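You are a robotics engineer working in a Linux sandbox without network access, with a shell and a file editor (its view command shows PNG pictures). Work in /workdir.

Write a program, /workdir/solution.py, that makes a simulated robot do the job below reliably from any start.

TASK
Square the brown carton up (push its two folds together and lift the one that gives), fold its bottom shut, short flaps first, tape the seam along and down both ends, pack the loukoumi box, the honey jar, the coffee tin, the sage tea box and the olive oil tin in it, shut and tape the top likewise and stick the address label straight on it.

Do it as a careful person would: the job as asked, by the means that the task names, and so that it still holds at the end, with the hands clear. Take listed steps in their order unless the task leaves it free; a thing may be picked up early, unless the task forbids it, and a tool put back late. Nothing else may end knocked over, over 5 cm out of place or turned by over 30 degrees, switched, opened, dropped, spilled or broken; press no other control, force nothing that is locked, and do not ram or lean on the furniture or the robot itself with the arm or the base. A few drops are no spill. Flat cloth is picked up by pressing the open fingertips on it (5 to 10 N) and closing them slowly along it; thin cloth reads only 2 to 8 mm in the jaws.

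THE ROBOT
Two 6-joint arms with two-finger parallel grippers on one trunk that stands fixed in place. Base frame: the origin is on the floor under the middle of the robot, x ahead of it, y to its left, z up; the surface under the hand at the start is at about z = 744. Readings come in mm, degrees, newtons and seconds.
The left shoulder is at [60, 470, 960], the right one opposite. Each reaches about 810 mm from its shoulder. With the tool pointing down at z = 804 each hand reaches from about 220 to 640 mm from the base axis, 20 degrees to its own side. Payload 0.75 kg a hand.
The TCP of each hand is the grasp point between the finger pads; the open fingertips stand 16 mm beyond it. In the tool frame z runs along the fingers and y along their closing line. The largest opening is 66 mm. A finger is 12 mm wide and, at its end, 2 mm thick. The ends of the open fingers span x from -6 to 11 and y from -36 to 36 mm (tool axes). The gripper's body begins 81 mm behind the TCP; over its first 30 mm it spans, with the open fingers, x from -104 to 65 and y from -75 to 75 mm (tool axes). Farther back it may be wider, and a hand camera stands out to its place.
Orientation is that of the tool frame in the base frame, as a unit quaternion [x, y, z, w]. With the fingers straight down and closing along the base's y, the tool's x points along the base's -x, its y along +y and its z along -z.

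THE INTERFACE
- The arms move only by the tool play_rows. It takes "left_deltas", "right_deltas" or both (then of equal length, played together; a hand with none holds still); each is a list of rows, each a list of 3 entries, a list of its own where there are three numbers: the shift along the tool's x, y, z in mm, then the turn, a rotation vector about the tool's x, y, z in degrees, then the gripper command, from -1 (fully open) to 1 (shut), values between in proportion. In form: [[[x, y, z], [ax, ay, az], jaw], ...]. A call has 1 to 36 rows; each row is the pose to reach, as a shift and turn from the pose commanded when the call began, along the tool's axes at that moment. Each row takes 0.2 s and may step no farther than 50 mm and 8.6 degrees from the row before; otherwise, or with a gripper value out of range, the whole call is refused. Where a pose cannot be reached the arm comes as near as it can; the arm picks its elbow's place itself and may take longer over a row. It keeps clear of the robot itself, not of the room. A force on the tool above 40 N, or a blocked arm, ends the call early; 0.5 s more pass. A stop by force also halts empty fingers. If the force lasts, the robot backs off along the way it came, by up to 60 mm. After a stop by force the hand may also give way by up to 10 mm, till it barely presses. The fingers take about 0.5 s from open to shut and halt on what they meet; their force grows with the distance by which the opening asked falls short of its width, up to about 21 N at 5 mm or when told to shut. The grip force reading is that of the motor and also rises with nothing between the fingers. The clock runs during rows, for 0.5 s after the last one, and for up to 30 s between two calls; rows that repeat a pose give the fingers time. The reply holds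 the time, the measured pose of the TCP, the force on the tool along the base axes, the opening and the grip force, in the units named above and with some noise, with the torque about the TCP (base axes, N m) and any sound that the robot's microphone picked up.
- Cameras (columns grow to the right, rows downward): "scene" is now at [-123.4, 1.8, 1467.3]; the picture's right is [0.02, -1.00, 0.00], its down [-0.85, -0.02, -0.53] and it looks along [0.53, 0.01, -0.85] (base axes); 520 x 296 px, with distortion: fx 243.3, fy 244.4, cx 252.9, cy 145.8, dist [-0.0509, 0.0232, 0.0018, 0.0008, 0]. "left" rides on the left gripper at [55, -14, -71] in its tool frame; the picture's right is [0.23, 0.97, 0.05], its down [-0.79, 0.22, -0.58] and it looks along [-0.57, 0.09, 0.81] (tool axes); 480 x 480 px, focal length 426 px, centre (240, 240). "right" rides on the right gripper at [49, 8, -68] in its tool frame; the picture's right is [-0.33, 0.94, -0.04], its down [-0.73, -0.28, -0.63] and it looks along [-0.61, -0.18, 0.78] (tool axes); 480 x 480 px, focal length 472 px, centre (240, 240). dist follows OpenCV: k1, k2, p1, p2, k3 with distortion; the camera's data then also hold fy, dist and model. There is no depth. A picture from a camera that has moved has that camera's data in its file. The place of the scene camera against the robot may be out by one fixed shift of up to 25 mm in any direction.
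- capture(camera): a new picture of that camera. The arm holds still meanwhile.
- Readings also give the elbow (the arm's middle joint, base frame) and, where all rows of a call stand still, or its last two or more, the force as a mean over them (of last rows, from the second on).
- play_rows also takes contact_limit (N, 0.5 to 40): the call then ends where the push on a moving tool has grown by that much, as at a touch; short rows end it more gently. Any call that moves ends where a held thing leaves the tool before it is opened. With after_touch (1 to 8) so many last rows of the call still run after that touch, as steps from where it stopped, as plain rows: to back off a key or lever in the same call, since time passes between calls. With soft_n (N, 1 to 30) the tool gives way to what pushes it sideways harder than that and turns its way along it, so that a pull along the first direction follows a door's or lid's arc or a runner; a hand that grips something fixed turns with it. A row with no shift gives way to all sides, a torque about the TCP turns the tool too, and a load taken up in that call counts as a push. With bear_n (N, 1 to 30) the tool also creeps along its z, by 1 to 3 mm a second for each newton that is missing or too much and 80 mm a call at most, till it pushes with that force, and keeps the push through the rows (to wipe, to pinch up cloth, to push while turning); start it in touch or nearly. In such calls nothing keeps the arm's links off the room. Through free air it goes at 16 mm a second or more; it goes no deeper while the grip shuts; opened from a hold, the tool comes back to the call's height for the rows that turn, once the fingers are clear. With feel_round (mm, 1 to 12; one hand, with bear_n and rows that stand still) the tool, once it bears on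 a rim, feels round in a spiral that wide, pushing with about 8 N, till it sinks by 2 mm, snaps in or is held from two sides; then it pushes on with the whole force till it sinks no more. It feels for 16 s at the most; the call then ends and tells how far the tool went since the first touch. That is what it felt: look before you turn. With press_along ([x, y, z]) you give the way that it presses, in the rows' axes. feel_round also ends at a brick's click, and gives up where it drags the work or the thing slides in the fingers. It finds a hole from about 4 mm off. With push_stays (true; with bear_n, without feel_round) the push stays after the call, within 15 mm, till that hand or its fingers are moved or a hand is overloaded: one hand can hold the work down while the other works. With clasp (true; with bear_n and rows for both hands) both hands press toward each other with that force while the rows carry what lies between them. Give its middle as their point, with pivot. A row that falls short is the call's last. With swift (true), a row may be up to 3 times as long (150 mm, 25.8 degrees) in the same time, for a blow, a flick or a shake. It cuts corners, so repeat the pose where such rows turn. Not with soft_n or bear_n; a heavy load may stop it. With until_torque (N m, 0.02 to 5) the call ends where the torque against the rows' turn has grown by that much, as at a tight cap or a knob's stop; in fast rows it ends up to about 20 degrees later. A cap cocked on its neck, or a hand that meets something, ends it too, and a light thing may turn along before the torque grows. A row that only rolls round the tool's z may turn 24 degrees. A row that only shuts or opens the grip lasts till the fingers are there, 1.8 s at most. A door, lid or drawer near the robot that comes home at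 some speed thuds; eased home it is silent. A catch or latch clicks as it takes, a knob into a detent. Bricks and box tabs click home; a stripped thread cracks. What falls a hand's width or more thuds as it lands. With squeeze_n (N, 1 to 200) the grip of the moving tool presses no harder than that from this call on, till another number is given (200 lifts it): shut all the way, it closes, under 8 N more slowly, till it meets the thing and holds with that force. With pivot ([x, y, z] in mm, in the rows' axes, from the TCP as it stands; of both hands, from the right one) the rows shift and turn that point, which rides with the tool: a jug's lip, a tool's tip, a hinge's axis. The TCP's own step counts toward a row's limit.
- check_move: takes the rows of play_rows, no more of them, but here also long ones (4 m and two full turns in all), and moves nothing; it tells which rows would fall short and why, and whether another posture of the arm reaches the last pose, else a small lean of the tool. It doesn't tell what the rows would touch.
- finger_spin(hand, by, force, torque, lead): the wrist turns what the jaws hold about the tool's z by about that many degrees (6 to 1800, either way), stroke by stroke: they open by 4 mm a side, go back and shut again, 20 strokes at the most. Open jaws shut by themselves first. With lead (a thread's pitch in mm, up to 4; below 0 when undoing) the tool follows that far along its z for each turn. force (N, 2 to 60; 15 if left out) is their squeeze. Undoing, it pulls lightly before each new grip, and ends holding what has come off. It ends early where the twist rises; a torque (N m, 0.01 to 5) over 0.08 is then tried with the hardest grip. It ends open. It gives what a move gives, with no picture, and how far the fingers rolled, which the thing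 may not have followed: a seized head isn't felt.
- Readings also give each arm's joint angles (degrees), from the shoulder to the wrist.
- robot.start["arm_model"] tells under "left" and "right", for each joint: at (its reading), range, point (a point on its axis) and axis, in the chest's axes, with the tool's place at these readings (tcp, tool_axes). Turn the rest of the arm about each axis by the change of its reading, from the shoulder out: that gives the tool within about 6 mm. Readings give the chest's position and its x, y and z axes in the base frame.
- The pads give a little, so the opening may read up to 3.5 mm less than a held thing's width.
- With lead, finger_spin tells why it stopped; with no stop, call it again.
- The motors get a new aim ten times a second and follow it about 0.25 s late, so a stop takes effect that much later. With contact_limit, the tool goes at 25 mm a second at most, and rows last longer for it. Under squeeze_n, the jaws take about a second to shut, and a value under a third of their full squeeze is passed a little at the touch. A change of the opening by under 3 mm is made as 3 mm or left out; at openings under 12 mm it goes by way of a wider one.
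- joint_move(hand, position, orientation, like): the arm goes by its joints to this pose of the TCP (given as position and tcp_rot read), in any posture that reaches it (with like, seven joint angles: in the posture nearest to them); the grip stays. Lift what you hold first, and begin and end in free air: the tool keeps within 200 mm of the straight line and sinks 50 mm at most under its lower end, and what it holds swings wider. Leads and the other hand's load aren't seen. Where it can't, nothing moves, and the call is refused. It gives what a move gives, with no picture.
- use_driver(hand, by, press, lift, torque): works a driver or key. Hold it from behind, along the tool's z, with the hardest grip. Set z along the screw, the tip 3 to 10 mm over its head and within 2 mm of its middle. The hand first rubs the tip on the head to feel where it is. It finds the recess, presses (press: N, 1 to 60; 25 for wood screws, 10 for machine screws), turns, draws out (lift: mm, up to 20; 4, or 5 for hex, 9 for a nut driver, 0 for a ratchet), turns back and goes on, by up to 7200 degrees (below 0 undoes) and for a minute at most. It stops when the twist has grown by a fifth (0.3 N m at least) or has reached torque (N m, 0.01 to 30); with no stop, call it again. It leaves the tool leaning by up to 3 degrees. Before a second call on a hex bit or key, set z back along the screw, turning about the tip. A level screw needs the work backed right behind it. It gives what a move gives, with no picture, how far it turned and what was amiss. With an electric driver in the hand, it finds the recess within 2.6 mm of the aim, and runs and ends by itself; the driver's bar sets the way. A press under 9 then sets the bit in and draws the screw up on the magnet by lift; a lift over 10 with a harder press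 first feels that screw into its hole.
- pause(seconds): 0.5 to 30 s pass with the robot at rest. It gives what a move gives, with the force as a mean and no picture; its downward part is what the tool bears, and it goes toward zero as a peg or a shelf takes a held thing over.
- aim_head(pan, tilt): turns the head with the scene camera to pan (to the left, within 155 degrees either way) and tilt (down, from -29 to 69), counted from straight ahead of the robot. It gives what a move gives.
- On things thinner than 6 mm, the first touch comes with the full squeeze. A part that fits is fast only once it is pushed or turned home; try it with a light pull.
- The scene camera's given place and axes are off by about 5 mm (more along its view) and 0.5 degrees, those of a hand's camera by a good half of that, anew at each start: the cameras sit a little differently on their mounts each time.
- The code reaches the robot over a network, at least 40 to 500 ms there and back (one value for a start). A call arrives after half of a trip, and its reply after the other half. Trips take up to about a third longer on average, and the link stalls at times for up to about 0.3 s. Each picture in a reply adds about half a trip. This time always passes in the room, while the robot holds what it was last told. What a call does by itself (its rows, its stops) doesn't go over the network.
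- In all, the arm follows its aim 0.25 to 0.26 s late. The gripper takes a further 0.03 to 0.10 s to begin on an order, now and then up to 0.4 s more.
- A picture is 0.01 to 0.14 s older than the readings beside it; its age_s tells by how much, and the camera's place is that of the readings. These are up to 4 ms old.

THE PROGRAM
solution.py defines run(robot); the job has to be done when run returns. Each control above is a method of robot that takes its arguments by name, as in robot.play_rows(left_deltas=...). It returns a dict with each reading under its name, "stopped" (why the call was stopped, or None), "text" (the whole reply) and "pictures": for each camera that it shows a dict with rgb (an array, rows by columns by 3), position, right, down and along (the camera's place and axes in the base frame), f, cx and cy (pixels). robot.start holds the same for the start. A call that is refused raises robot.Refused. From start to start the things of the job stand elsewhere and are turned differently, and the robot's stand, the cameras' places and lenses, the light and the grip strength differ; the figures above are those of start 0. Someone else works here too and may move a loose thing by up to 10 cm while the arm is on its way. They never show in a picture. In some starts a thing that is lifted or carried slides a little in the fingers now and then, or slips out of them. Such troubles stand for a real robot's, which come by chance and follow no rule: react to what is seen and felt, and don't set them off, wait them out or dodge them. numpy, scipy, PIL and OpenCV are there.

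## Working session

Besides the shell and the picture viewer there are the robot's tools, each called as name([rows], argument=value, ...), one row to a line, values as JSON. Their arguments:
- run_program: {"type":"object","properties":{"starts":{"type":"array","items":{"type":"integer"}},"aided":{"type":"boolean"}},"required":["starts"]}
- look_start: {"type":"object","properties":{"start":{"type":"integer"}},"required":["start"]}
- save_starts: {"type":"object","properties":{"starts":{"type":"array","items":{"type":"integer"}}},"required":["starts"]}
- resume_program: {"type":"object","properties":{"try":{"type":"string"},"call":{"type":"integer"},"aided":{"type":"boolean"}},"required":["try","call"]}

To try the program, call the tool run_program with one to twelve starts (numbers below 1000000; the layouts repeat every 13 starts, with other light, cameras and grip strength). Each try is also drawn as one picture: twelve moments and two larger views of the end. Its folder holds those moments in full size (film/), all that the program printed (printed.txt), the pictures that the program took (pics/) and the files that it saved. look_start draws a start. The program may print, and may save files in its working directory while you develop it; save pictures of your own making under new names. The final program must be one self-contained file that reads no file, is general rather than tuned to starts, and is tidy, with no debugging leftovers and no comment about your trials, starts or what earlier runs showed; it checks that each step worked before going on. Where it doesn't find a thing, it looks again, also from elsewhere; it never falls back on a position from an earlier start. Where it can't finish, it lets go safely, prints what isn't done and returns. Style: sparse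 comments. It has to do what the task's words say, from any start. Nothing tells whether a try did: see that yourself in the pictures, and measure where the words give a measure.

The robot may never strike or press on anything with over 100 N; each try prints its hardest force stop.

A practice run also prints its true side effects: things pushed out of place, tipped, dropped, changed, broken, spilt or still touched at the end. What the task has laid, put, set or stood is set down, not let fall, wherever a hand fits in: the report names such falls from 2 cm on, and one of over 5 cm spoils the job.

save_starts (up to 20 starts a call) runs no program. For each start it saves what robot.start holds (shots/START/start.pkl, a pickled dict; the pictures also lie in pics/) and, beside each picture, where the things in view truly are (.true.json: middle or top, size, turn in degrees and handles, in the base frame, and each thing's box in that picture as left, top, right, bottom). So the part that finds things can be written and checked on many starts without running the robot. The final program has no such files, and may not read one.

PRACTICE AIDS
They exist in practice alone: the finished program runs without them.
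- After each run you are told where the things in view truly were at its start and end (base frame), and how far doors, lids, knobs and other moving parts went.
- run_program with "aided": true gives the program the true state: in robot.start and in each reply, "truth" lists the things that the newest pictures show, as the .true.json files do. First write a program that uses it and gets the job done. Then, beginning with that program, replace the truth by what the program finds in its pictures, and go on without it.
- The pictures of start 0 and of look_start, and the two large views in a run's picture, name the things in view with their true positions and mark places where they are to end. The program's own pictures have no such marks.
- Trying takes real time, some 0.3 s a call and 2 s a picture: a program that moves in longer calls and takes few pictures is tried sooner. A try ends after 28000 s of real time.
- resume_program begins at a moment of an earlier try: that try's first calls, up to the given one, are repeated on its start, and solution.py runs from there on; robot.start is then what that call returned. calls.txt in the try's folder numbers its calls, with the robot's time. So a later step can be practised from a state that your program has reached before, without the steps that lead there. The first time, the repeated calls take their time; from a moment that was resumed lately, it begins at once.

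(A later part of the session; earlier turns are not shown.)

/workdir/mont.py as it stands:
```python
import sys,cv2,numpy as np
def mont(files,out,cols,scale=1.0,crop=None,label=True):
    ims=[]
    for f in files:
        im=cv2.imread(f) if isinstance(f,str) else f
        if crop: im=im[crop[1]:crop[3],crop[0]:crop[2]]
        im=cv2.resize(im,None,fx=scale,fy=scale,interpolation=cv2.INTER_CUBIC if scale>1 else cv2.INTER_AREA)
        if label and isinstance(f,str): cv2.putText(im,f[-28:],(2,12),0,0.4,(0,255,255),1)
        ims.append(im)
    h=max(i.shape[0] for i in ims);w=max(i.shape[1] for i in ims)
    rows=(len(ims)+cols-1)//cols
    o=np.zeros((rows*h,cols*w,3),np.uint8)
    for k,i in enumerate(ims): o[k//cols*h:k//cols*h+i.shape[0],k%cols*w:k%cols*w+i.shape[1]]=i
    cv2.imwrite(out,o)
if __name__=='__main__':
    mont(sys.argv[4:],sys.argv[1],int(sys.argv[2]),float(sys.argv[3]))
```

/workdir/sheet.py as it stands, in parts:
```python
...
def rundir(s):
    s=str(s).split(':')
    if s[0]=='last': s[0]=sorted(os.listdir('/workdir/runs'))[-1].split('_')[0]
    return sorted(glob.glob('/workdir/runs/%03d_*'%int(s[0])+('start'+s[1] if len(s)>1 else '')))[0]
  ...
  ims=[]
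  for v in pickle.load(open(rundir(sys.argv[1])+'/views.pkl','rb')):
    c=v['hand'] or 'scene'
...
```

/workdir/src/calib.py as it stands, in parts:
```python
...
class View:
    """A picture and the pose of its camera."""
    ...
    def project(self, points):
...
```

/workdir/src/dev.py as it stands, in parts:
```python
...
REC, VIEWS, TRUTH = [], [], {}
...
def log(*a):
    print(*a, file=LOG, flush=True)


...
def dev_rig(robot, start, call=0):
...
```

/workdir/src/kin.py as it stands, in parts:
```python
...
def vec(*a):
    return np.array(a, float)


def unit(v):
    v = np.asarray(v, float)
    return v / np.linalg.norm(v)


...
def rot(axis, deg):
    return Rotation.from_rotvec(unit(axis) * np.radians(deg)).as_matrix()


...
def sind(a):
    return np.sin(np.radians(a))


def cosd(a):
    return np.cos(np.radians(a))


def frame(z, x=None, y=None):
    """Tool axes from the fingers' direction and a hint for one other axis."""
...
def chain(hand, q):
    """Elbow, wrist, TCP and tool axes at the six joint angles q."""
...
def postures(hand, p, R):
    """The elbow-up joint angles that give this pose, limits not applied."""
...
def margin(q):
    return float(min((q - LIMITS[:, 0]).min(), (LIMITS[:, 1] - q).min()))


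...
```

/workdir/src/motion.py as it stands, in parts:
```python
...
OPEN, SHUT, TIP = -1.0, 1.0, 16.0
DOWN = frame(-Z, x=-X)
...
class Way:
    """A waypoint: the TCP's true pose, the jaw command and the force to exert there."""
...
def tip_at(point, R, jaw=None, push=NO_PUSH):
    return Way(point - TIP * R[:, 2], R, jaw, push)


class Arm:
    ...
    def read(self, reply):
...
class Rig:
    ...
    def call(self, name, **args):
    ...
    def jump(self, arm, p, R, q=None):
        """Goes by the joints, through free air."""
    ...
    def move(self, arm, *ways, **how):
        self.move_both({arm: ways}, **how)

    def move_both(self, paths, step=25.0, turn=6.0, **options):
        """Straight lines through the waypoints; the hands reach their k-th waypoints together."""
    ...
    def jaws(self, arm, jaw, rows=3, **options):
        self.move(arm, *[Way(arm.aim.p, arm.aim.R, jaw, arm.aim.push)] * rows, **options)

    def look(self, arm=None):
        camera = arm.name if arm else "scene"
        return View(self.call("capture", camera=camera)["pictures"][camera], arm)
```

```bash
cd /workdir; ./lg
```

```text
1 l p [364 203 1022] e [0.3 0.2 0 ] [0.1 -0.1 -0 ] q [41 8 87 -0 86 41] F [2 -3 1] w 66.1
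2 r p [331 -129 1030] e [-0.4 0.2 -0 ] [0.1 0.1 -0 ] q [52 16 75 0 91 52] F [-1 0 -1] w 66.1
3 l p [329 300 1050] e [-1 0.1 -0.1] [0.1 0.1 -0 ] q [32 -8 101 1 89 36] F [8 -5 2] w 0.0
3 r p [378 -399 1051] e [-1.7 0.8 1.4] [-0.2 0.1 -0.1] q [13 -6 99 0 88 10] F [8 2 2] w 0.0
5 r p [476 -452 858] e [0.4 -0.9 0.7] [-0.1 -0.1 -0.3] q [-12 29 96 35 73 -39] F [-8 2 2] w 0.0
6 l p [404 -9 891] e [-1.5 -1 1.4] [-0.2 -0 -0 ] q [51 42 60 9 66 -29] F [-9 12 -1] w 0.0
7 l p [404 -8 783] e [-1.8 -0.4 3.3] [-0 0.1 -0.3] q [51 50 65 11 52 -32] F [2 -2 4] w 0.0
7 r p [480 -481 798] e [-0.4 -0.3 1.2] [0.1 -0.1 -0.2] q [-16 38 94 35 69 -45] F [-8 3 3] w 0.0
8 l p [403 -7 762] e [-2.5 0.7 0.2] [0.3 0.3 -0.1] q [51 53 66 11 50 -32] F [-6 8 7] w 0.0
9 l p [414 -62 763] e [-0.6 0 1.8] [0.1 -0.1 -0.1] q [54 66 39 9 63 -26] F [-13 19 3] w 0.0
10 pic scene bbf=0 bw=178 fbf=0 ftf=0 [in [418, -190, 828] y-75] lbf=0 ltf=0 lw=2 [gun [618, -587, 773] y40 t0]
11 pic left [carton [461, -178, 746] y-75 t0] bbf=0 bw=178 fbf=0 ftf=0 [in [418, -190, 828] y-75] lbf=0 ltf=0 lw=2 [gun [618, -587, 773] y40 t0]
[460.2 -178.5 744 ] [0.3 -1 0 ]
12 r p [510 -486 768] e [1 -0.1 2.5] [0 -0.3 -0.1] q [-15 46 85 35 69 -45] F [-9 2 4] w 0.0
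13 r p [505 -471 766] e [0.6 -3.1 1.2] [-0 -0 -0.6] q [-14 45 88 36 67 -44] F [11 -5 -6] w 0.0
14 l p [402 -60 766] e [9.9 2.5 4.7] [-1 -0.6 1.1] q [54 61 48 9 57 -25] F [16 -18 -7] w 0.0
14 r p [500 -467 766] e [-1.2 -7.9 1.3] [0.4 0.3 -1.3] q [-14 44 89 37 67 -44] F [9 -8 -1] w 0.0
15 pic scene [carton [452, -175, 749] y-74 t1] bbf=0 bw=178 fbf=-0 ftf=0 [in [410, -188, 831] y-74] lbf=0 ltf=0 lw=2 [gun [618, -587, 773] y40 t0]
16 l p [401 -59 766] e [9.2 3 4.5] [-1 -0.6 1.1] q [54 61 48 9 57 -25] F [14 -16 -6] w 0.0
16 r p [499 -467 788] e [-2 -9.6 0.7] [0.7 0.4 -1.4] q [-14 41 90 36 69 -43] F [11 -7 -7] w 0.0
17 pic scene [carton [451, -175, 755] y-74 t3] bbf=0 bw=178 fbf=-0 ftf=0 [in [409, -183, 837] y-74] lbf=0 ltf=0 lw=2 [gun [618, -587, 773] y40 t0]
18 l p [416 -60 769] e [22.8 8.6 7.5] [-0.9 -0.7 2.4] q [53 63 43 8 60 -24] F [-17 35 4] w 0.0
18 r p [496 -468 789] e [-0.5 -25.3 2.4] [0.3 0.1 -2.8] q [-14 40 91 37 67 -42] F [9 -16 -3] w 0.0
19 pic scene [carton [461, -176, 750] y-76 t2] bbf=0 bw=168 fbf=-0 ftf=0 [in [419, -189, 831] y-76] lbf=0 ltf=0 lw=12 rbf=-0
20 pic right [carton [461, -176, 749] y-76 t2] bbf=0 bw=168 fbf=-0 ftf=0 [in [419, -189, 831] y-76] lbf=0 ltf=0 lw=12 rbf=-0 rw=12
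21 l p [399 -59 762] e [7 3 0.5] [-0.4 -0.1 0.7] q [55 61 48 9 58 -25] F [10 -10 -8] w 0.0
21 r p [490 -428 874] e [-1.2 -6.5 0.6] [0.3 0 -0.8] q [-9 29 93 36 74 -34] F [1 -4 -6] w 0.0
22 pic scene [carton [450, -175, 749] y-73 t1] bbf=0 bw=140 fbf=0 [in [407, -186, 831] y-73] lbf=0 ltf=0 lw=40 rbf=-0 rw=40
23 l p [397 -60 762] e [5.1 1.9 0.6] [-0.4 -0 0.5] q [55 61 48 9 58 -25] F [9 -10 -7] w 0.0
23 r p [479 -383 907] e [0.5 -5.5 1.5] [0.3 0 -0.9] q [-3 23 95 37 74 -28] F [14 -5 -1] w 0.0
24 pic scene [carton [450, -177, 748] y-73 t1] bbf=0 btf=0 bw=117 fbf=0 lbf=0 ltf=0 lw=63 rbf=-0 rw=63
25 l p [417 -47 764] e [25 14.8 2.4] [-0.4 -0.3 2.2] q [53 61 48 9 58 -26] F [13 -5 -6] w 0.0
25 r p [478 -373 920] e [14 -46.9 0 ] [-1.1 -1.1 -5.3] q [-2 19 98 37 70 -23] F [14 -19 -1] w 0.0
26 pic scene [carton [463, -168, 754] y-78 t3] bbf=0 btf=0 bw=119 fbf=0 lbf=0 ltf=0 lw=61 rbf=-0 rw=61
27 !! ['stops so far: 1', 'stopped in row 4 (right hand): the arm was blocked; the commanded pose is now the measured one']
27 l p [420 -44 764] e [28.6 18 2.3] [-0.2 -0.5 1.9] q [52 61 48 9 58 -26] F [-2 3 -1] w 0.0
27 r p [479 -373 919] e [25.7 -87.3 0.9] [-1.7 -1.6 -6.8] q [-2 19 99 37 68 -22] F [-1 -1 -1] w 0.0
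Traceback (most recent call last):
<run_path>.Trouble: the arm was stopped: stopped in row 4 (right hand): the arm was blocked; the commanded pose is now the measured one
```

View /workdir/runs/013_start0/film.png

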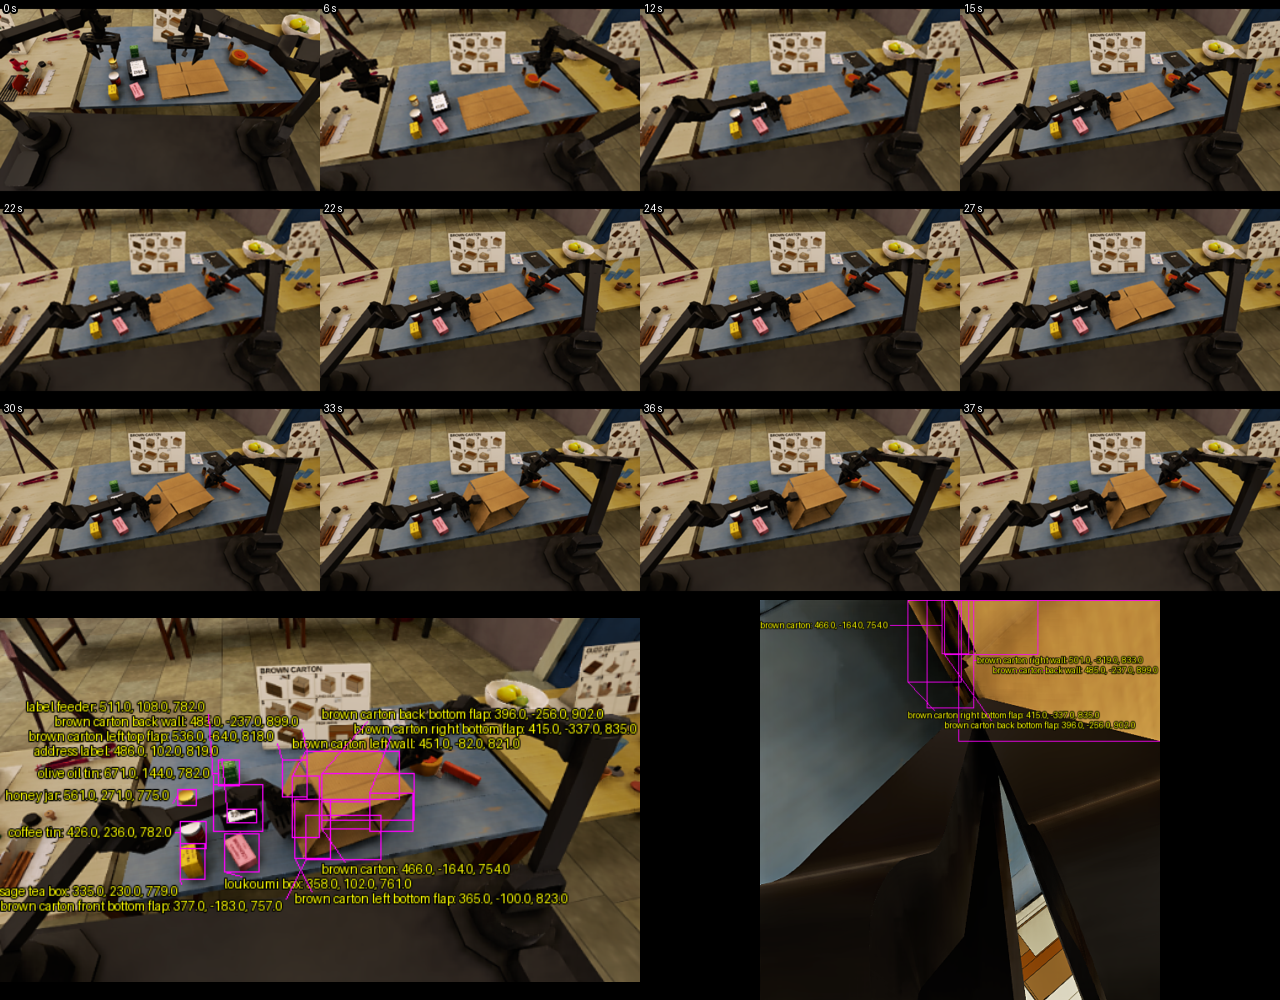

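```bash
cd /workdir; cat > e3.py <<'E'
def main(robot):
    g=dev_rig(robot,0,21);L,R=g.arms;T=g.table
    a=vec(cosd(-73),sind(-73),0);b=np.cross(Z,a);c=vec(450,-175,T)
    def P(u,v,z): return c+u*a+v*b+z*Z
    RR=R.R
    V=(R.tip-c)@b; log(V,(L.tip-c)@b,(L.tip-c)@a)
    RL=frame(a*sind(48)-Z*cosd(48),x=-a)
    def F(u,z,f=0): return tip_at(P(u,V,z),RR,push=-a*f)
    def G(u,z,f=0): return tip_at(P(u,-20,z),RL,push=a*f)
    g.move(L,G(-124,9,3),turn=3);g.look()
    for t in (45,30,10,45,60,40,20,60,80,95,70,40,20):
        g.move_both({L:[G(-124,9,3)],R:[F(122+160*cosd(t),160*sind(t)-3,0)]*6},step=8)
        g.look()
E
./mk e3.py
```

```text
(no output)
```

resume_program(try="013_start0", call=21, aided=true)

```text
start 0: the program ran to its end; ended at 77 s after 30 calls; force stops 0; side effects: none; picture: runs/014_start0/film.png
truly, at the start (base frame, mm): loukoumi box middle [358.0, 102.0, 761.0], turned 27.0 degrees; brown carton inside top [418.0, -147.0, 828.0], turned -81.0 degrees; honey jar middle [561.0, 271.0, 775.0], turned -93.0 degrees; coffee tin middle [426.0, 236.0, 782.0], turned 5.0 degrees; sage tea box middle [335.0, 230.0, 779.0], turned -167.0 degrees; olive oil tin middle [671.0, 144.0, 782.0], turned -80.0 degrees; address label middle [486.0, 102.0, 819.0], turned -76.0 degrees; brown carton left bottom flap middle [370.0, -115.0, 753.0], turned to 0.0 degrees (shut 90.0, open 0.0); brown carton front bottom flap middle [372.0, -155.0, 746.0], turned to 0.0 degrees (shut 90.0, open 0.0); label feeder middle [511.0, 108.0, 782.0], turned -76.0 degrees; brown carton left wall middle [456.0, -101.0, 753.0], turned to 2.0 degrees (shut 90.0, open 0.0); brown carton back bottom flap middle [398.0, -313.0, 756.0], turned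 to 0.0 degrees (shut 90.0, open 0.0); brown carton left top flap middle [542.0, -87.0, 753.0], turned to 0.0 degrees (shut 90.0, open 0.0); brown carton back wall middle [488.0, -298.0, 756.0], turned to 178.0 degrees (shut 90.0, open 0.0); brown carton front top flap middle [552.0, -126.0, 746.0], turned to 0.0 degrees (shut 90.0, open 0.0); brown carton back top flap middle [578.0, -284.0, 756.0], turned to 0.0 degrees (shut 90.0, open 0.0)
truly, at the end (base frame, mm): loukoumi box middle [358.0, 102.0, 761.0], turned 27.0 degrees; brown carton inside top [411.0, -181.0, 828.0], turned -75.0 degrees; honey jar middle [561.0, 271.0, 775.0], turned -93.0 degrees; coffee tin middle [426.0, 236.0, 782.0], turned 5.0 degrees; sage tea box middle [335.0, 230.0, 779.0], turned -167.0 degrees; olive oil tin middle [671.0, 144.0, 782.0], turned -80.0 degrees; address label middle [486.0, 102.0, 819.0], turned -76.0 degrees; brown carton left wall middle [443.0, -130.0, 762.0], turned to 8.5 degrees (shut 90.0, open 0.0); brown carton right wall middle [506.0, -362.0, 758.0], turned to 8.5 degrees (shut 90.0, open 0.0); brown carton left bottom flap middle [358.0, -152.0, 762.0], turned to 0.0 degrees (shut 90.0, open 0.0); brown carton right bottom flap middle [421.0, -385.0, 758.0], turned to -0.0 degrees (shut 90.0, open 0.0); brown carton back wall middle [495.0, -322.0, 774.0], turned to 171.5 degrees (shut 90.0, open 0.0); brown carton back bottom flap middle [407.0, -346.0, 774.0], turned to 0.0 degrees (shut 90.0, open 0.0); brown carton front bottom flap middle [365.0, -193.0, 746.0], turned to 0.1 degrees (shut 90.0, open 0.0); brown carton left top flap middle [527.0, -107.0, 762.0], turned to 0.0 degrees (shut 90.0, open 0.0); brown carton right top flap middle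 [590.0, -339.0, 758.0], turned to -0.0 degrees (shut 90.0, open 0.0)
truly, parts that move: brown carton left bottom flap turns from 90 (shut) to 0 (open) degrees: 0 at the start, 0 to 0 on the way, 0 at the end; brown carton front bottom flap turns from 90 (shut) to 0 (open) degrees: 0 at the start, 0 to 0.1 on the way, 0.1 at the end; brown carton left wall turns from 90 (shut) to 0 (open) degrees: 2 at the start, 2 to 40.4 on the way, 8.5 at the end; brown carton back bottom flap turns from 90 (shut) to 0 (open) degrees: 0 at the start, 0 to 0 on the way, 0 at the end; brown carton left top flap turns from 90 (shut) to 0 (open) degrees: 0 at the start, 0 to 0 on the way, 0 at the end; brown carton back wall turns from 90 (shut) to 0 (open) degrees: 178 at the start, 139.6 to 178 on the way, 171.5 at the end; brown carton front top flap turns from 90 (shut) to 0 (open) degrees: 0 at the start, 0 to 0.1 on the way, 0.1 at the end; brown carton back top flap turns from 90 (shut) to 0 (open) degrees: 0 at the start, 0 to 0 on the way, 0 at the end
```

```bash
cd /workdir; ./lg | grep -v " l p"; python3 sheet.py last s 1 999 7 0.4
```

```text
-34.55801958498107 -15.895546957895252 -121.14347451724905
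24 pic scene [carton [446, -169, 754] y-73 t3] bbf=0 bw=142 fbf=0 ftf=0 [in [406, -179, 837] y-73] lbf=0 ltf=0 lw=38 rbf=-0
25 r p [490 -431 874] e [0.8 -2.9 0.1] [-0.1 0.1 -0.4] q [-9 29 93 35 74 -34] F [8 -2 -2] w 0.0
26 r p [488 -428 866] e [0.9 -8.9 -1.7] [-0.2 -0 -1.2] q [-9 29 94 36 72 -35] F [4 -4 1] w 0.0
27 pic scene [carton [445, -169, 751] y-74 t2] bbf=0 bw=142 fbf=0 ftf=0 [in [405, -181, 835] y-74] lbf=0 ltf=0 lw=38 rbf=-0
28 r p [495 -447 835] e [0.7 -3.3 0.6] [-0.2 -0.2 -0.1] q [-11 34 92 36 71 -39] F [-9 1 2] w 0.0
29 pic scene bbf=0 btf=0 bw=170 fbf=0 ftf=0 [in [411, -181, 828] y-75] lbf=0 ltf=0 lw=10 rbf=-0
30 r p [501 -462 783] e [0.8 -0.5 0.7] [0.1 -0.3 -0 ] q [-13 42 90 36 67 -43] F [-10 2 4] w 0.0
31 pic scene bbf=0 btf=0 bw=172 fbf=0 [in [411, -181, 828] y-75] lbf=0 ltf=0 lw=8 rbf=-0 [gun [618, -587, 773] y40 t0]
32 r p [486 -419 868] e [-0.8 0 0.8] [0 -0.2 -0.4] q [-8 28 95 36 72 -35] F [12 -2 -4] w 0.0
33 pic scene bbf=0 btf=0 bw=172 fbf=0 ftf=0 [in [411, -181, 828] y-75] lbf=0 ltf=0 lw=8 rbf=-0
34 r p [476 -388 893] e [-1.5 -0.5 0.6] [0 -0.1 0.1] q [-4 24 97 37 72 -31] F [11 -2 -4] w 0.0
35 pic scene bbf=0 btf=0 bw=172 fbf=0 ftf=0 [in [411, -181, 828] y-75] lbf=0 ltf=0 lw=8 rbf=-0
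36 r p [492 -429 856] e [2.4 -0.4 -0.7] [-0.2 -0.4 0.1] q [-9 31 93 36 72 -36] F [-1 0 2] w 0.0
37 pic scene bbf=0 btf=0 bw=172 fbf=0 ftf=0 [in [411, -181, 828] y-75] lbf=0 ltf=0 lw=8 rbf=-0
38 r p [497 -455 810] e [-0.8 -0.1 0.8] [0.1 -0.2 0.1] q [-12 38 91 36 69 -41] F [-9 2 3] w 0.0
39 pic scene bbf=0 btf=0 bw=172 fbf=0 ftf=0 [in [411, -181, 828] y-75] lbf=0 ltf=0 lw=8 rbf=-0
40 r p [476 -386 894] e [-1.7 1.2 0.9] [-0.1 -0.1 -0.3] q [-4 24 97 37 72 -30] F [10 -0 -4] w 0.0
41 pic scene bbf=0 btf=0 bw=172 fbf=0 ftf=0 [in [411, -181, 828] y-75] lbf=0 ltf=0 lw=8 rbf=-0
42 r p [462 -338 912] e [-0.5 -0.2 0.8] [-0.2 0.1 -0.1] q [3 20 100 38 70 -24] F [12 -0 -2] w 0.0
43 pic scene bbf=0 btf=0 bw=172 fbf=0 ftf=0 [in [411, -181, 828] y-75] lbf=0 ltf=0 lw=8 rbf=-0
44 r p [450 -298 914] e [0.3 0 0.4] [-0 -0 -0.1] q [8 18 102 40 66 -21] F [12 1 -1] w 0.0
45 pic scene bbf=0 btf=0 bw=172 fbf=0 ftf=0 [in [411, -181, 828] y-75] lbf=0 ltf=0 lw=8 rbf=-0
46 r p [469 -363 905] e [-0.8 0.7 0.5] [-0.1 0.2 0.3] q [-1 22 98 37 72 -27] F [-9 -0 0] w 0.0
47 pic scene bbf=0 btf=0 bw=172 fbf=0 ftf=0 [in [411, -181, 828] y-75] lbf=0 ltf=0 lw=8 rbf=-0
48 r p [489 -428 858] e [-0.6 0.5 0.9] [0 0.3 0.2] q [-9 30 93 36 72 -36] F [-10 2 2] w 0.0
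49 pic scene bbf=0 btf=0 bw=172 fbf=0 ftf=0 [in [411, -181, 828] y-75] lbf=0 ltf=0 lw=8 rbf=-0
50 r p [499 -454 809] e [0.6 0.5 0.4] [0.1 0.1 0.2] q [-12 38 91 36 70 -41] F [-8 2 3] w 0.0
51 pic scene bbf=0 btf=0 bw=172 fbf=0 ftf=0 [in [411, -181, 828] y-75] lbf=0 ltf=0 lw=8 rbf=-0
14
```

View /workdir/v/a.png

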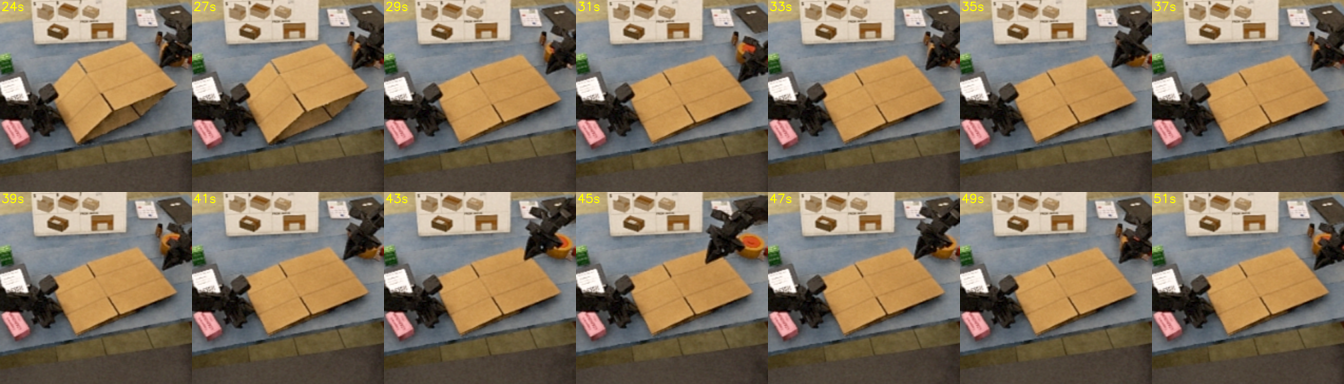

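```bash
cd /workdir; ls runs; cat > e4.py <<'E'
def cam_pose(arm,eye,target,up):
    z=unit(target-eye);x=unit(np.cross(z,up));C=np.column_stack([x,np.cross(z,x),z])
    R=C@arm.mount[1].T
    return eye-R@arm.mount[0],R
def peek(g,arm,eye,target):
    best=None
    for k in range(0,360,15):
        z=unit(target-eye)
        p,R=cam_pose(arm,eye,target,rot(z,k)@unit(np.cross(z,vec(.3,.9,.1))))
        for q in postures(arm.name,p,R):
            if margin(q)>8 and q[2]>25 and p[2]>g.table+70 and chain(arm.name,q)[1][2]>g.table+140:
                c=np.abs(q-arm.aim_q).sum()+2*abs(q[3])
                if best is None or c<best[0]: best=(c,p,R,q)
    if best is None: log('no peek',eye);return
    g.jump(arm,*best[1:]);return g.look(arm)
E
cat e4.py >> src/dev.py; cat > e4.py <<'E'
def main(robot):
    g=dev_rig(robot,1);L,R=g.arms;T=g.table
    g.move_both({L:[Way(vec(330,300,1050),DOWN,OPEN)],R:[Way(vec(380,-400,1050),DOWN,OPEN)]})
    g.call('aim_head',pan=-8,tilt=48);g.look()
    t=TRUTH['red tape gun'];log(t)
    c=vec(*t['centre']);u=vec(cosd(t['yaw']),sind(t['yaw']),0);v=np.cross(Z,u)
    for e,tg in (((-40,0,330),(0,0,0)),((60,0,200),(90,-10,0)),((100,160,170),(100,0,0)),((100,-170,170),(100,0,0)),((-100,-120,220),(0,0,0)),((-80,160,200),(0,0,0)),((190,60,200),(110,0,0)),((200,-80,200),(110,0,0))):
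        peek(g,R,c+e[0]*u+e[1]*v+e[2]*Z,c+tg[0]*u+tg[1]*v)
E
./mk e4.py
```

```text
002_start1
003_start0
004_start0
005_start0
006_start0
006_start1
007_start0
008_start0
009_start0
010_start0
011_start0
012_start0
013_start0
014_start0
```

run_program(starts=[1], aided=true)

```text
start 1: the program ran to its end; ended at 26 s after 21 calls; force stops 0; side effects: none; picture: runs/015_start1/film.png
truly, at the start (base frame, mm): brown carton middle [457.0, -129.0, 734.0], turned -91.0 degrees; loukoumi box middle [330.0, 147.0, 750.0], turned -108.0 degrees; brown carton inside top [412.0, -129.0, 816.0], turned -91.0 degrees; honey jar middle [419.0, 130.0, 764.0], turned -179.0 degrees; coffee tin middle [550.0, 115.0, 766.0], turned -69.0 degrees; sage tea box middle [400.0, 317.0, 768.0], turned -157.0 degrees; olive oil tin middle [270.0, 275.0, 766.0], turned 2.0 degrees; address label middle [519.0, 220.0, 808.0], turned -86.0 degrees; brown carton left bottom flap middle [370.0, -88.0, 741.0], turned to 0.0 degrees (shut 90.0, open 0.0); brown carton front bottom flap middle [365.0, -128.0, 734.0], turned to 0.0 degrees (shut 90.0, open 0.0); label feeder middle [545.0, 222.0, 770.0], turned -86.0 degrees; brown carton left wall middle [458.0, -89.0, 741.0], turned to 2.0 degrees (shut 90.0, open 0.0); brown carton back bottom flap middle [363.0, -288.0, 744.0], turned to 0.0 degrees (shut 90.0, open 0.0); brown carton back wall middle [454.0, -289.0, 744.0], turned to 178.0 degrees (shut 90.0, open 0.0); brown carton left top flap middle [545.0, -91.0, 741.0], turned to 0.0 degrees (shut 90.0, open 0.0); brown carton front top flap middle [548.0, -131.0, 734.0], turned to 0.0 degrees (shut 90.0, open 0.0)
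truly, at the end (base frame, mm): brown carton middle [457.0, -129.0, 734.0], turned -91.0 degrees; loukoumi box middle [330.0, 147.0, 750.0], turned -108.0 degrees; brown carton inside top [412.0, -129.0, 816.0], turned -91.0 degrees; honey jar middle [419.0, 130.0, 764.0], turned -179.0 degrees; coffee tin middle [550.0, 115.0, 766.0], turned -69.0 degrees; sage tea box middle [400.0, 317.0, 768.0], turned -157.0 degrees; olive oil tin middle [270.0, 275.0, 766.0], turned 2.0 degrees; address label middle [519.0, 220.0, 808.0], turned -86.0 degrees; red tape gun middle [481.0, -536.0, 761.0], turned -33.0 degrees; notebook middle [886.0, -652.0, 739.0], turned 100.0 degrees; label feeder middle [545.0, 222.0, 770.0], turned -86.0 degrees; brown carton right wall middle [453.0, -330.0, 737.0], turned to 2.0 degrees (shut 90.0, open 0.0); brown carton back top flap middle [545.0, -291.0, 744.0], turned to 0.0 degrees (shut 90.0, open 0.0); calculator middle [895.0, -431.0, 742.0], turned -143.0 degrees; brown carton back wall middle [454.0, -289.0, 744.0], turned to 178.0 degrees (shut 90.0, open 0.0)
truly, parts that move: brown carton left bottom flap turns from 90 (shut) to 0 (open) degrees: 0 at the start, 0 to 0 on the way, 0 at the end; brown carton front bottom flap turns from 90 (shut) to 0 (open) degrees: 0 at the start, 0 to 0 on the way, 0 at the end; brown carton left wall turns from 90 (shut) to 0 (open) degrees: 2 at the start, 2 to 2 on the way, 2 at the end; brown carton back bottom flap turns from 90 (shut) to 0 (open) degrees: 0 at the start, 0 to 0 on the way, 0 at the end; brown carton back wall turns from 90 (shut) to 0 (open) degrees: 178 at the start, 178 to 178 on the way, 178 at the end; brown carton left top flap turns from 90 (shut) to 0 (open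) degrees: 0 at the start, 0 to 0 on the way, 0 at the end; brown carton front top flap turns from 90 (shut) to 0 (open) degrees: 0 at the start, 0 to 0 on the way, 0 at the end; brown carton back top flap turns from 90 (shut) to 0 (open) degrees: 0 at the start, 0 to 0 on the way, 0 at the end
```

```bash
cd /workdir; ./lg | grep -v " [lr] p"; python3 sheet.py last r 1 999 4 0.9
```

```text
5 pic scene [carton [457, -129, 734] y-91 t0] bbf=0 btf=0 bw=178 fbf=0 [in [412, -129, 816] y-91] lbf=0 lw=2 [gun [481, -536, 761] y-33 t0]
{'name': 'red tape gun', 'centre': [481.0, -536.0, 761.0], 'size': [307.0, 125.0, 58.0], 'yaw': -33.0, 'tilt': 0, 'foot_top_z': [732.0, 790.0], 'handles': [[394.0, -499.0, 761.0]], 'n': 5}
7 pic right [carton [457, -129, 734] y-91 t0] bbf=0 btf=0 bw=178 [in [412, -129, 816] y-91] rbf=-0 rtf=-0 rw=2 [gun [481, -536, 761] y-33 t0]
9 pic right [carton [457, -129, 734] y-91 t0] bbf=0 btf=0 bw=178 [in [412, -129, 816] y-91] [gun [481, -536, 761] y-33 t0]
11 pic right [carton [457, -129, 734] y-91 t0] bbf=0 btf=0 bw=178 [in [412, -129, 816] y-91] [gun [481, -536, 761] y-33 t0]
13 pic right [carton [457, -129, 734] y-91 t0] bbf=0 btf=0 bw=178 [in [412, -129, 816] y-91] rtf=-0 rw=2 [gun [481, -536, 761] y-33 t0]
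15 pic right [carton [457, -129, 734] y-91 t0] bbf=0 btf=0 bw=178 [in [412, -129, 816] y-91] rbf=-0 rtf=-0 rw=2 [gun [481, -536, 761] y-33 t0]
17 pic right [carton [457, -129, 734] y-91 t0] bbf=0 btf=0 bw=178 fbf=0 [in [412, -129, 816] y-91] ltf=0 lw=2 [gun [481, -536, 761] y-33 t0]
19 pic right [carton [457, -129, 734] y-91 t0] bbf=0 btf=0 bw=178 [in [412, -129, 816] y-91] [gun [481, -536, 761] y-33 t0]
21 pic right [carton [457, -129, 734] y-91 t0] btf=0 bw=178 [in [412, -129, 816] y-91] rw=2 [gun [481, -536, 761] y-33 t0]
8
```

View /workdir/v/a.png

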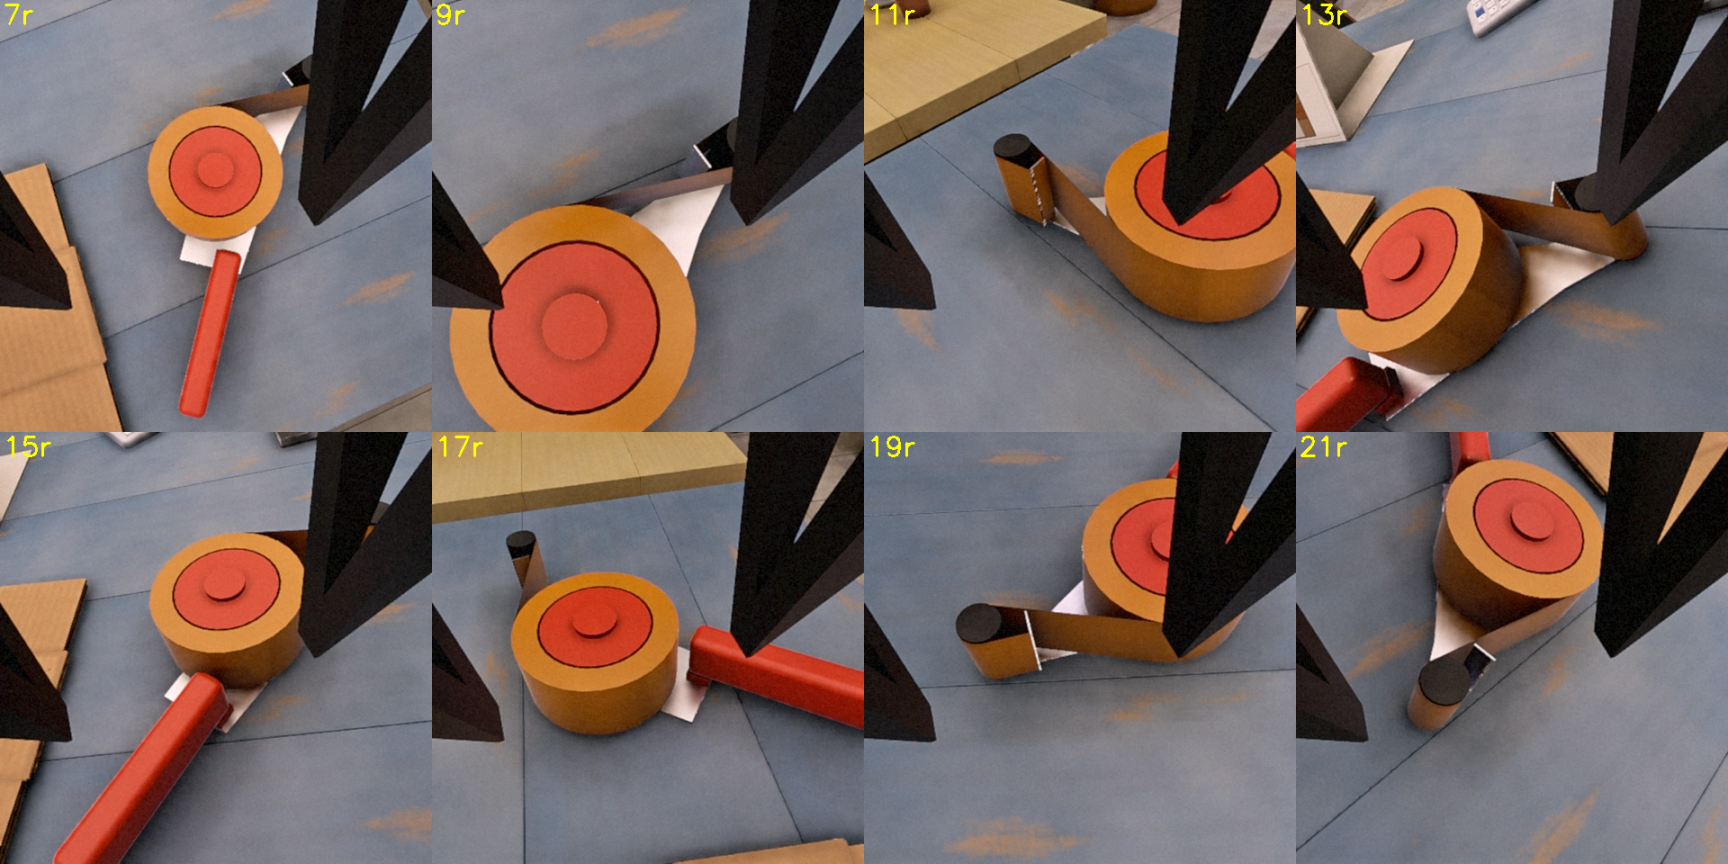

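```bash
cd /workdir; cat > off.py <<'E'
import pickle,sys,os,glob
from sheet import rundir
from mont import mont
for f in ('kin','calib','motion'): exec(open(f'/workdir/src/{f}.py').read())
np.set_printoptions(precision=1,suppress=True,linewidth=190)
def views(run):
    out={}
    for d in pickle.load(open(rundir(run)+'/views.pkl','rb')):
        v=View.__new__(View);v.__dict__.update(d);out[v.n]=v
    return out
def ortho(v,o,e1,e2,r1,r2,s=3,grid=20):
    A,B=np.meshgrid(np.arange(r1[0],r1[1],1/s),np.arange(r2[1],r2[0],-1/s))
    u=v.project(o+A.reshape(-1,1)*e1+B.reshape(-1,1)*e2).astype(np.float32).reshape(*A.shape,2)
    im=cv2.remap(v.rgb[:,:,::-1],u,None,cv2.INTER_CUBIC);im=(255*(im/255.)**.7).astype(np.uint8);g=im.copy()
    for k in range(-1000,1000,grid):
        x=int((k-r1[0])*s);y=int((r2[1]-k)*s)
        cv2.line(g,(x,0),(x,9999),(0,255,0),1);cv2.line(g,(0,y),(9999,y),(0,255,0),1)
    im=cv2.addWeighted(im,.75,g,.25,0)
    for k in range(-1000,1000,grid):
        cv2.putText(im,str(k),(int((k-r1[0])*s),10),0,.35,(0,255,255));cv2.putText(im,str(k),(0,int((r2[1]-k)*s)),0,.35,(0,255,255))
    return im
E
cat > t.py <<'E'
from off import *
V=views(15);u=vec(cosd(-33),sind(-33),0);v=np.cross(Z,u);c=vec(481,-536,732)
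a=ortho(V[7],c+53*Z,u,v,(-170,170),(-80,80),2.4);b=ortho(V[19],c+53*Z,u,v,(-170,170),(-80,80),2.4)
d=ortho(V[7],c+44*Z,u,v,(-170,170),(-80,80),2.4);e=ortho(V[21],c+53*Z,u,v,(-170,170),(-80,80),2.4)
cv2.imwrite('v/a.png',np.hstack([np.vstack([a,b]),np.vstack([ortho(V[15],c+44*Z,u,v,(-170,170),(-80,80),2.4),e])]))
E
python3 t.py
```

```text
(no output)
```

View /workdir/v/a.png

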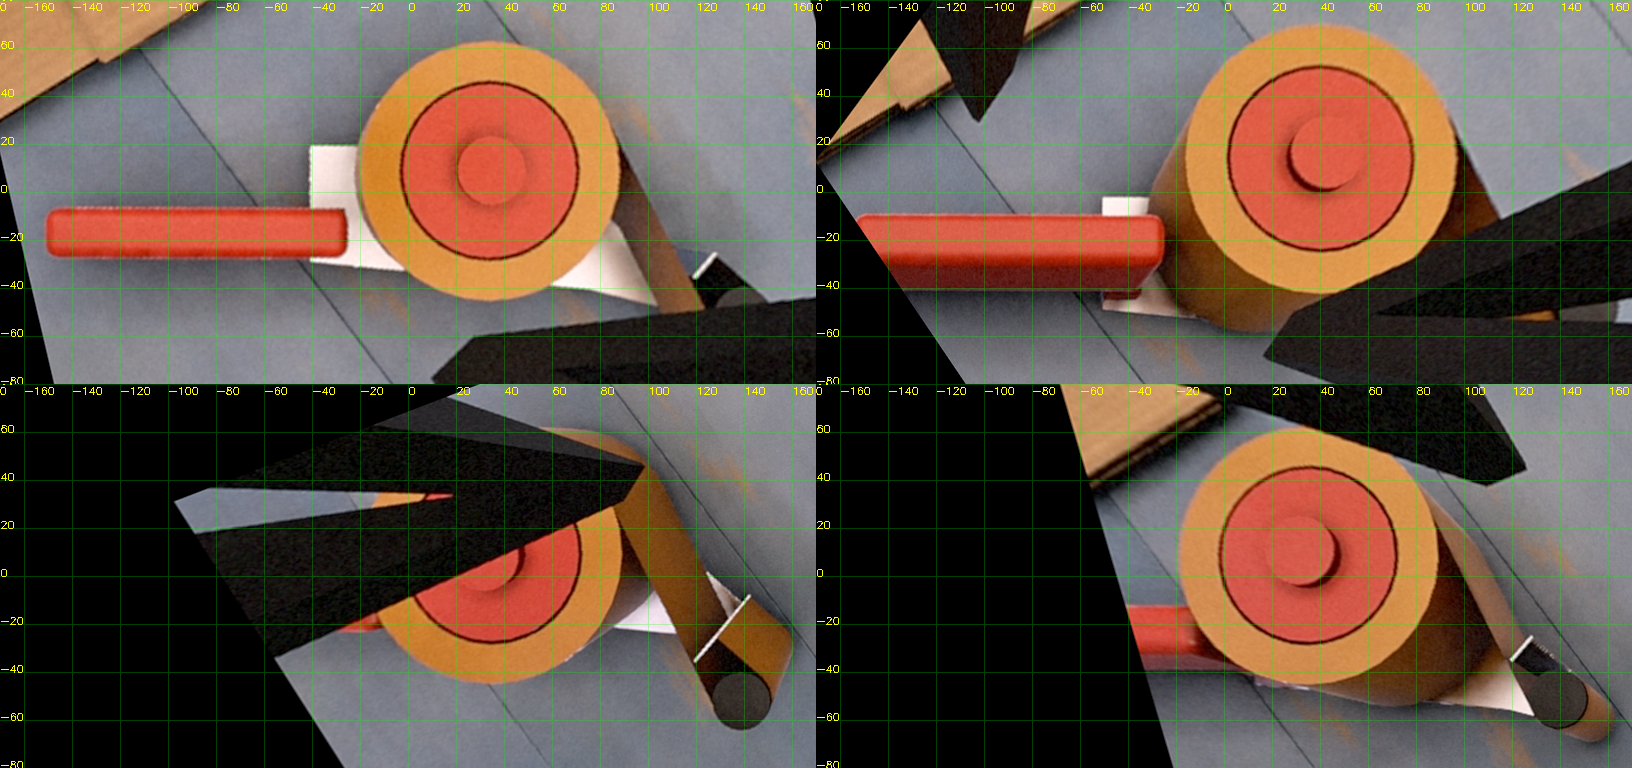

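```bash
cd /workdir; cat > e4.py <<'E'
def main(robot):
    g=dev_rig(robot,1);L,R=g.arms;T=g.table
    g.move_both({L:[Way(vec(330,300,1050),DOWN,OPEN)],R:[Way(vec(380,-400,1050),DOWN,OPEN)]})
    p=vec(420,-260,800)
    g.jump(R,p,DOWN)
    peek(g,L,p+vec(0,340,90),p+90*Z)
    g.jump(R,p,rot(Z,90)@DOWN);g.look(L)
    g.jaws(R,SHUT);g.look(L)
    g.jump(R,p,rot(Z,-90)@DOWN);g.look(L)
E
./mk e4.py
cat > t.py <<'E'
from off import *
V=views('last');ims=[]
for i,v in enumerate(V.values()):
    q,t,w=v.arms['right'];_,_,p,R=chain('right',q);p=p+t[6:9]
    ims.append(ortho(v,p,R[:,0] if i==0 else R[:,1],-R[:,2],(-130,110) if i==0 else (-100,100),(-30,240),2.2))
im=np.hstack(ims);im=(255*(im/255.)**.6).astype(np.uint8)
cv2.imwrite('v/a.png',im)
E
```

```text
(no output)
```

run_program(starts=[1], aided=true)

```text
start 1: the program ran to its end; ended at 19 s after 12 calls; force stops 0; side effects: none; picture: runs/016_start1/film.png
truly, at the start (base frame, mm): brown carton middle [457.0, -129.0, 734.0], turned -91.0 degrees; loukoumi box middle [330.0, 147.0, 750.0], turned -108.0 degrees; brown carton inside top [412.0, -129.0, 816.0], turned -91.0 degrees; honey jar middle [419.0, 130.0, 764.0], turned -179.0 degrees; coffee tin middle [550.0, 115.0, 766.0], turned -69.0 degrees; sage tea box middle [400.0, 317.0, 768.0], turned -157.0 degrees; olive oil tin middle [270.0, 275.0, 766.0], turned 2.0 degrees; address label middle [519.0, 220.0, 808.0], turned -86.0 degrees; brown carton left bottom flap middle [370.0, -88.0, 741.0], turned to 0.0 degrees (shut 90.0, open 0.0); brown carton front bottom flap middle [365.0, -128.0, 734.0], turned to 0.0 degrees (shut 90.0, open 0.0); label feeder middle [545.0, 222.0, 770.0], turned -86.0 degrees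; brown carton left wall middle [458.0, -89.0, 741.0], turned to 2.0 degrees (shut 90.0, open 0.0); brown carton back bottom flap middle [363.0, -288.0, 744.0], turned to 0.0 degrees (shut 90.0, open 0.0); brown carton back wall middle [454.0, -289.0, 744.0], turned to 178.0 degrees (shut 90.0, open 0.0); brown carton left top flap middle [545.0, -91.0, 741.0], turned to 0.0 degrees (shut 90.0, open 0.0); brown carton front top flap middle [548.0, -131.0, 734.0], turned to 0.0 degrees (shut 90.0, open 0.0)
truly, at the end (base frame, mm): loukoumi box middle [330.0, 147.0, 750.0], turned -108.0 degrees; brown carton inside top [412.0, -129.0, 816.0], turned -91.0 degrees; honey jar middle [419.0, 130.0, 764.0], turned -179.0 degrees; coffee tin middle [550.0, 115.0, 766.0], turned -69.0 degrees; sage tea box middle [400.0, 317.0, 768.0], turned -157.0 degrees; olive oil tin middle [270.0, 275.0, 766.0], turned 2.0 degrees; address label middle [519.0, 220.0, 808.0], turned -86.0 degrees; brown carton back wall middle [454.0, -289.0, 744.0], turned to 178.0 degrees (shut 90.0, open 0.0); brown carton back bottom flap middle [363.0, -288.0, 744.0], turned to 0.0 degrees (shut 90.0, open 0.0); brown carton back top flap middle [545.0, -291.0, 744.0], turned to 0.0 degrees (shut 90.0, open 0.0); brown carton front bottom flap middle [365.0, -128.0, 734.0], turned to 0.0 degrees (shut 90.0, open 0.0); brown carton left wall middle [458.0, -89.0, 741.0], turned to 2.0 degrees (shut 90.0, open 0.0); brown carton left bottom flap middle [370.0, -88.0, 741.0], turned to 0.0 degrees (shut 90.0, open 0.0); brown carton left top flap middle [545.0, -91.0, 741.0], turned to 0.0 degrees (shut 90.0, open 0.0); label feeder middle [545.0, 222.0, 770.0], turned -86.0 degrees; red tape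 gun middle [481.0, -536.0, 761.0], turned -33.0 degrees
truly, parts that move: brown carton left bottom flap turns from 90 (shut) to 0 (open) degrees: 0 at the start, 0 to 0 on the way, 0 at the end; brown carton front bottom flap turns from 90 (shut) to 0 (open) degrees: 0 at the start, 0 to 0 on the way, 0 at the end; brown carton left wall turns from 90 (shut) to 0 (open) degrees: 2 at the start, 2 to 2 on the way, 2 at the end; brown carton back bottom flap turns from 90 (shut) to 0 (open) degrees: 0 at the start, 0 to 0 on the way, 0 at the end; brown carton back wall turns from 90 (shut) to 0 (open) degrees: 178 at the start, 178 to 178 on the way, 178 at the end; brown carton left top flap turns from 90 (shut) to 0 (open) degrees: 0 at the start, 0 to 0 on the way, 0 at the end; brown carton front top flap turns from 90 (shut) to 0 (open) degrees: 0 at the start, 0 to 0 on the way, 0 at the end; brown carton back top flap turns from 90 (shut) to 0 (open) degrees: 0 at the start, 0 to 0 on the way, 0 at the end
```

```bash
cd /workdir; ./lg | grep -v " [lr] p"; python3 t.py
```

```text
6 pic left [carton [457, -129, 734] y-91 t0] bbf=0 btf=0 bw=178 fbf=0 ftf=0 [in [412, -129, 816] y-91] lbf=0 ltf=0 lw=2
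8 pic left [carton [457, -129, 734] y-91 t0] bbf=0 btf=0 bw=178 fbf=0 ftf=0 [in [412, -129, 816] y-91] lbf=0 ltf=0 lw=2
10 pic left [carton [457, -129, 734] y-91 t0] bbf=0 btf=0 bw=178 fbf=0 ftf=0 [in [412, -129, 816] y-91] lbf=0 ltf=0 lw=2
12 pic left [carton [457, -129, 734] y-91 t0] bbf=0 btf=0 bw=178 fbf=0 ftf=0 [in [412, -129, 816] y-91] lbf=0 ltf=0 lw=2
```

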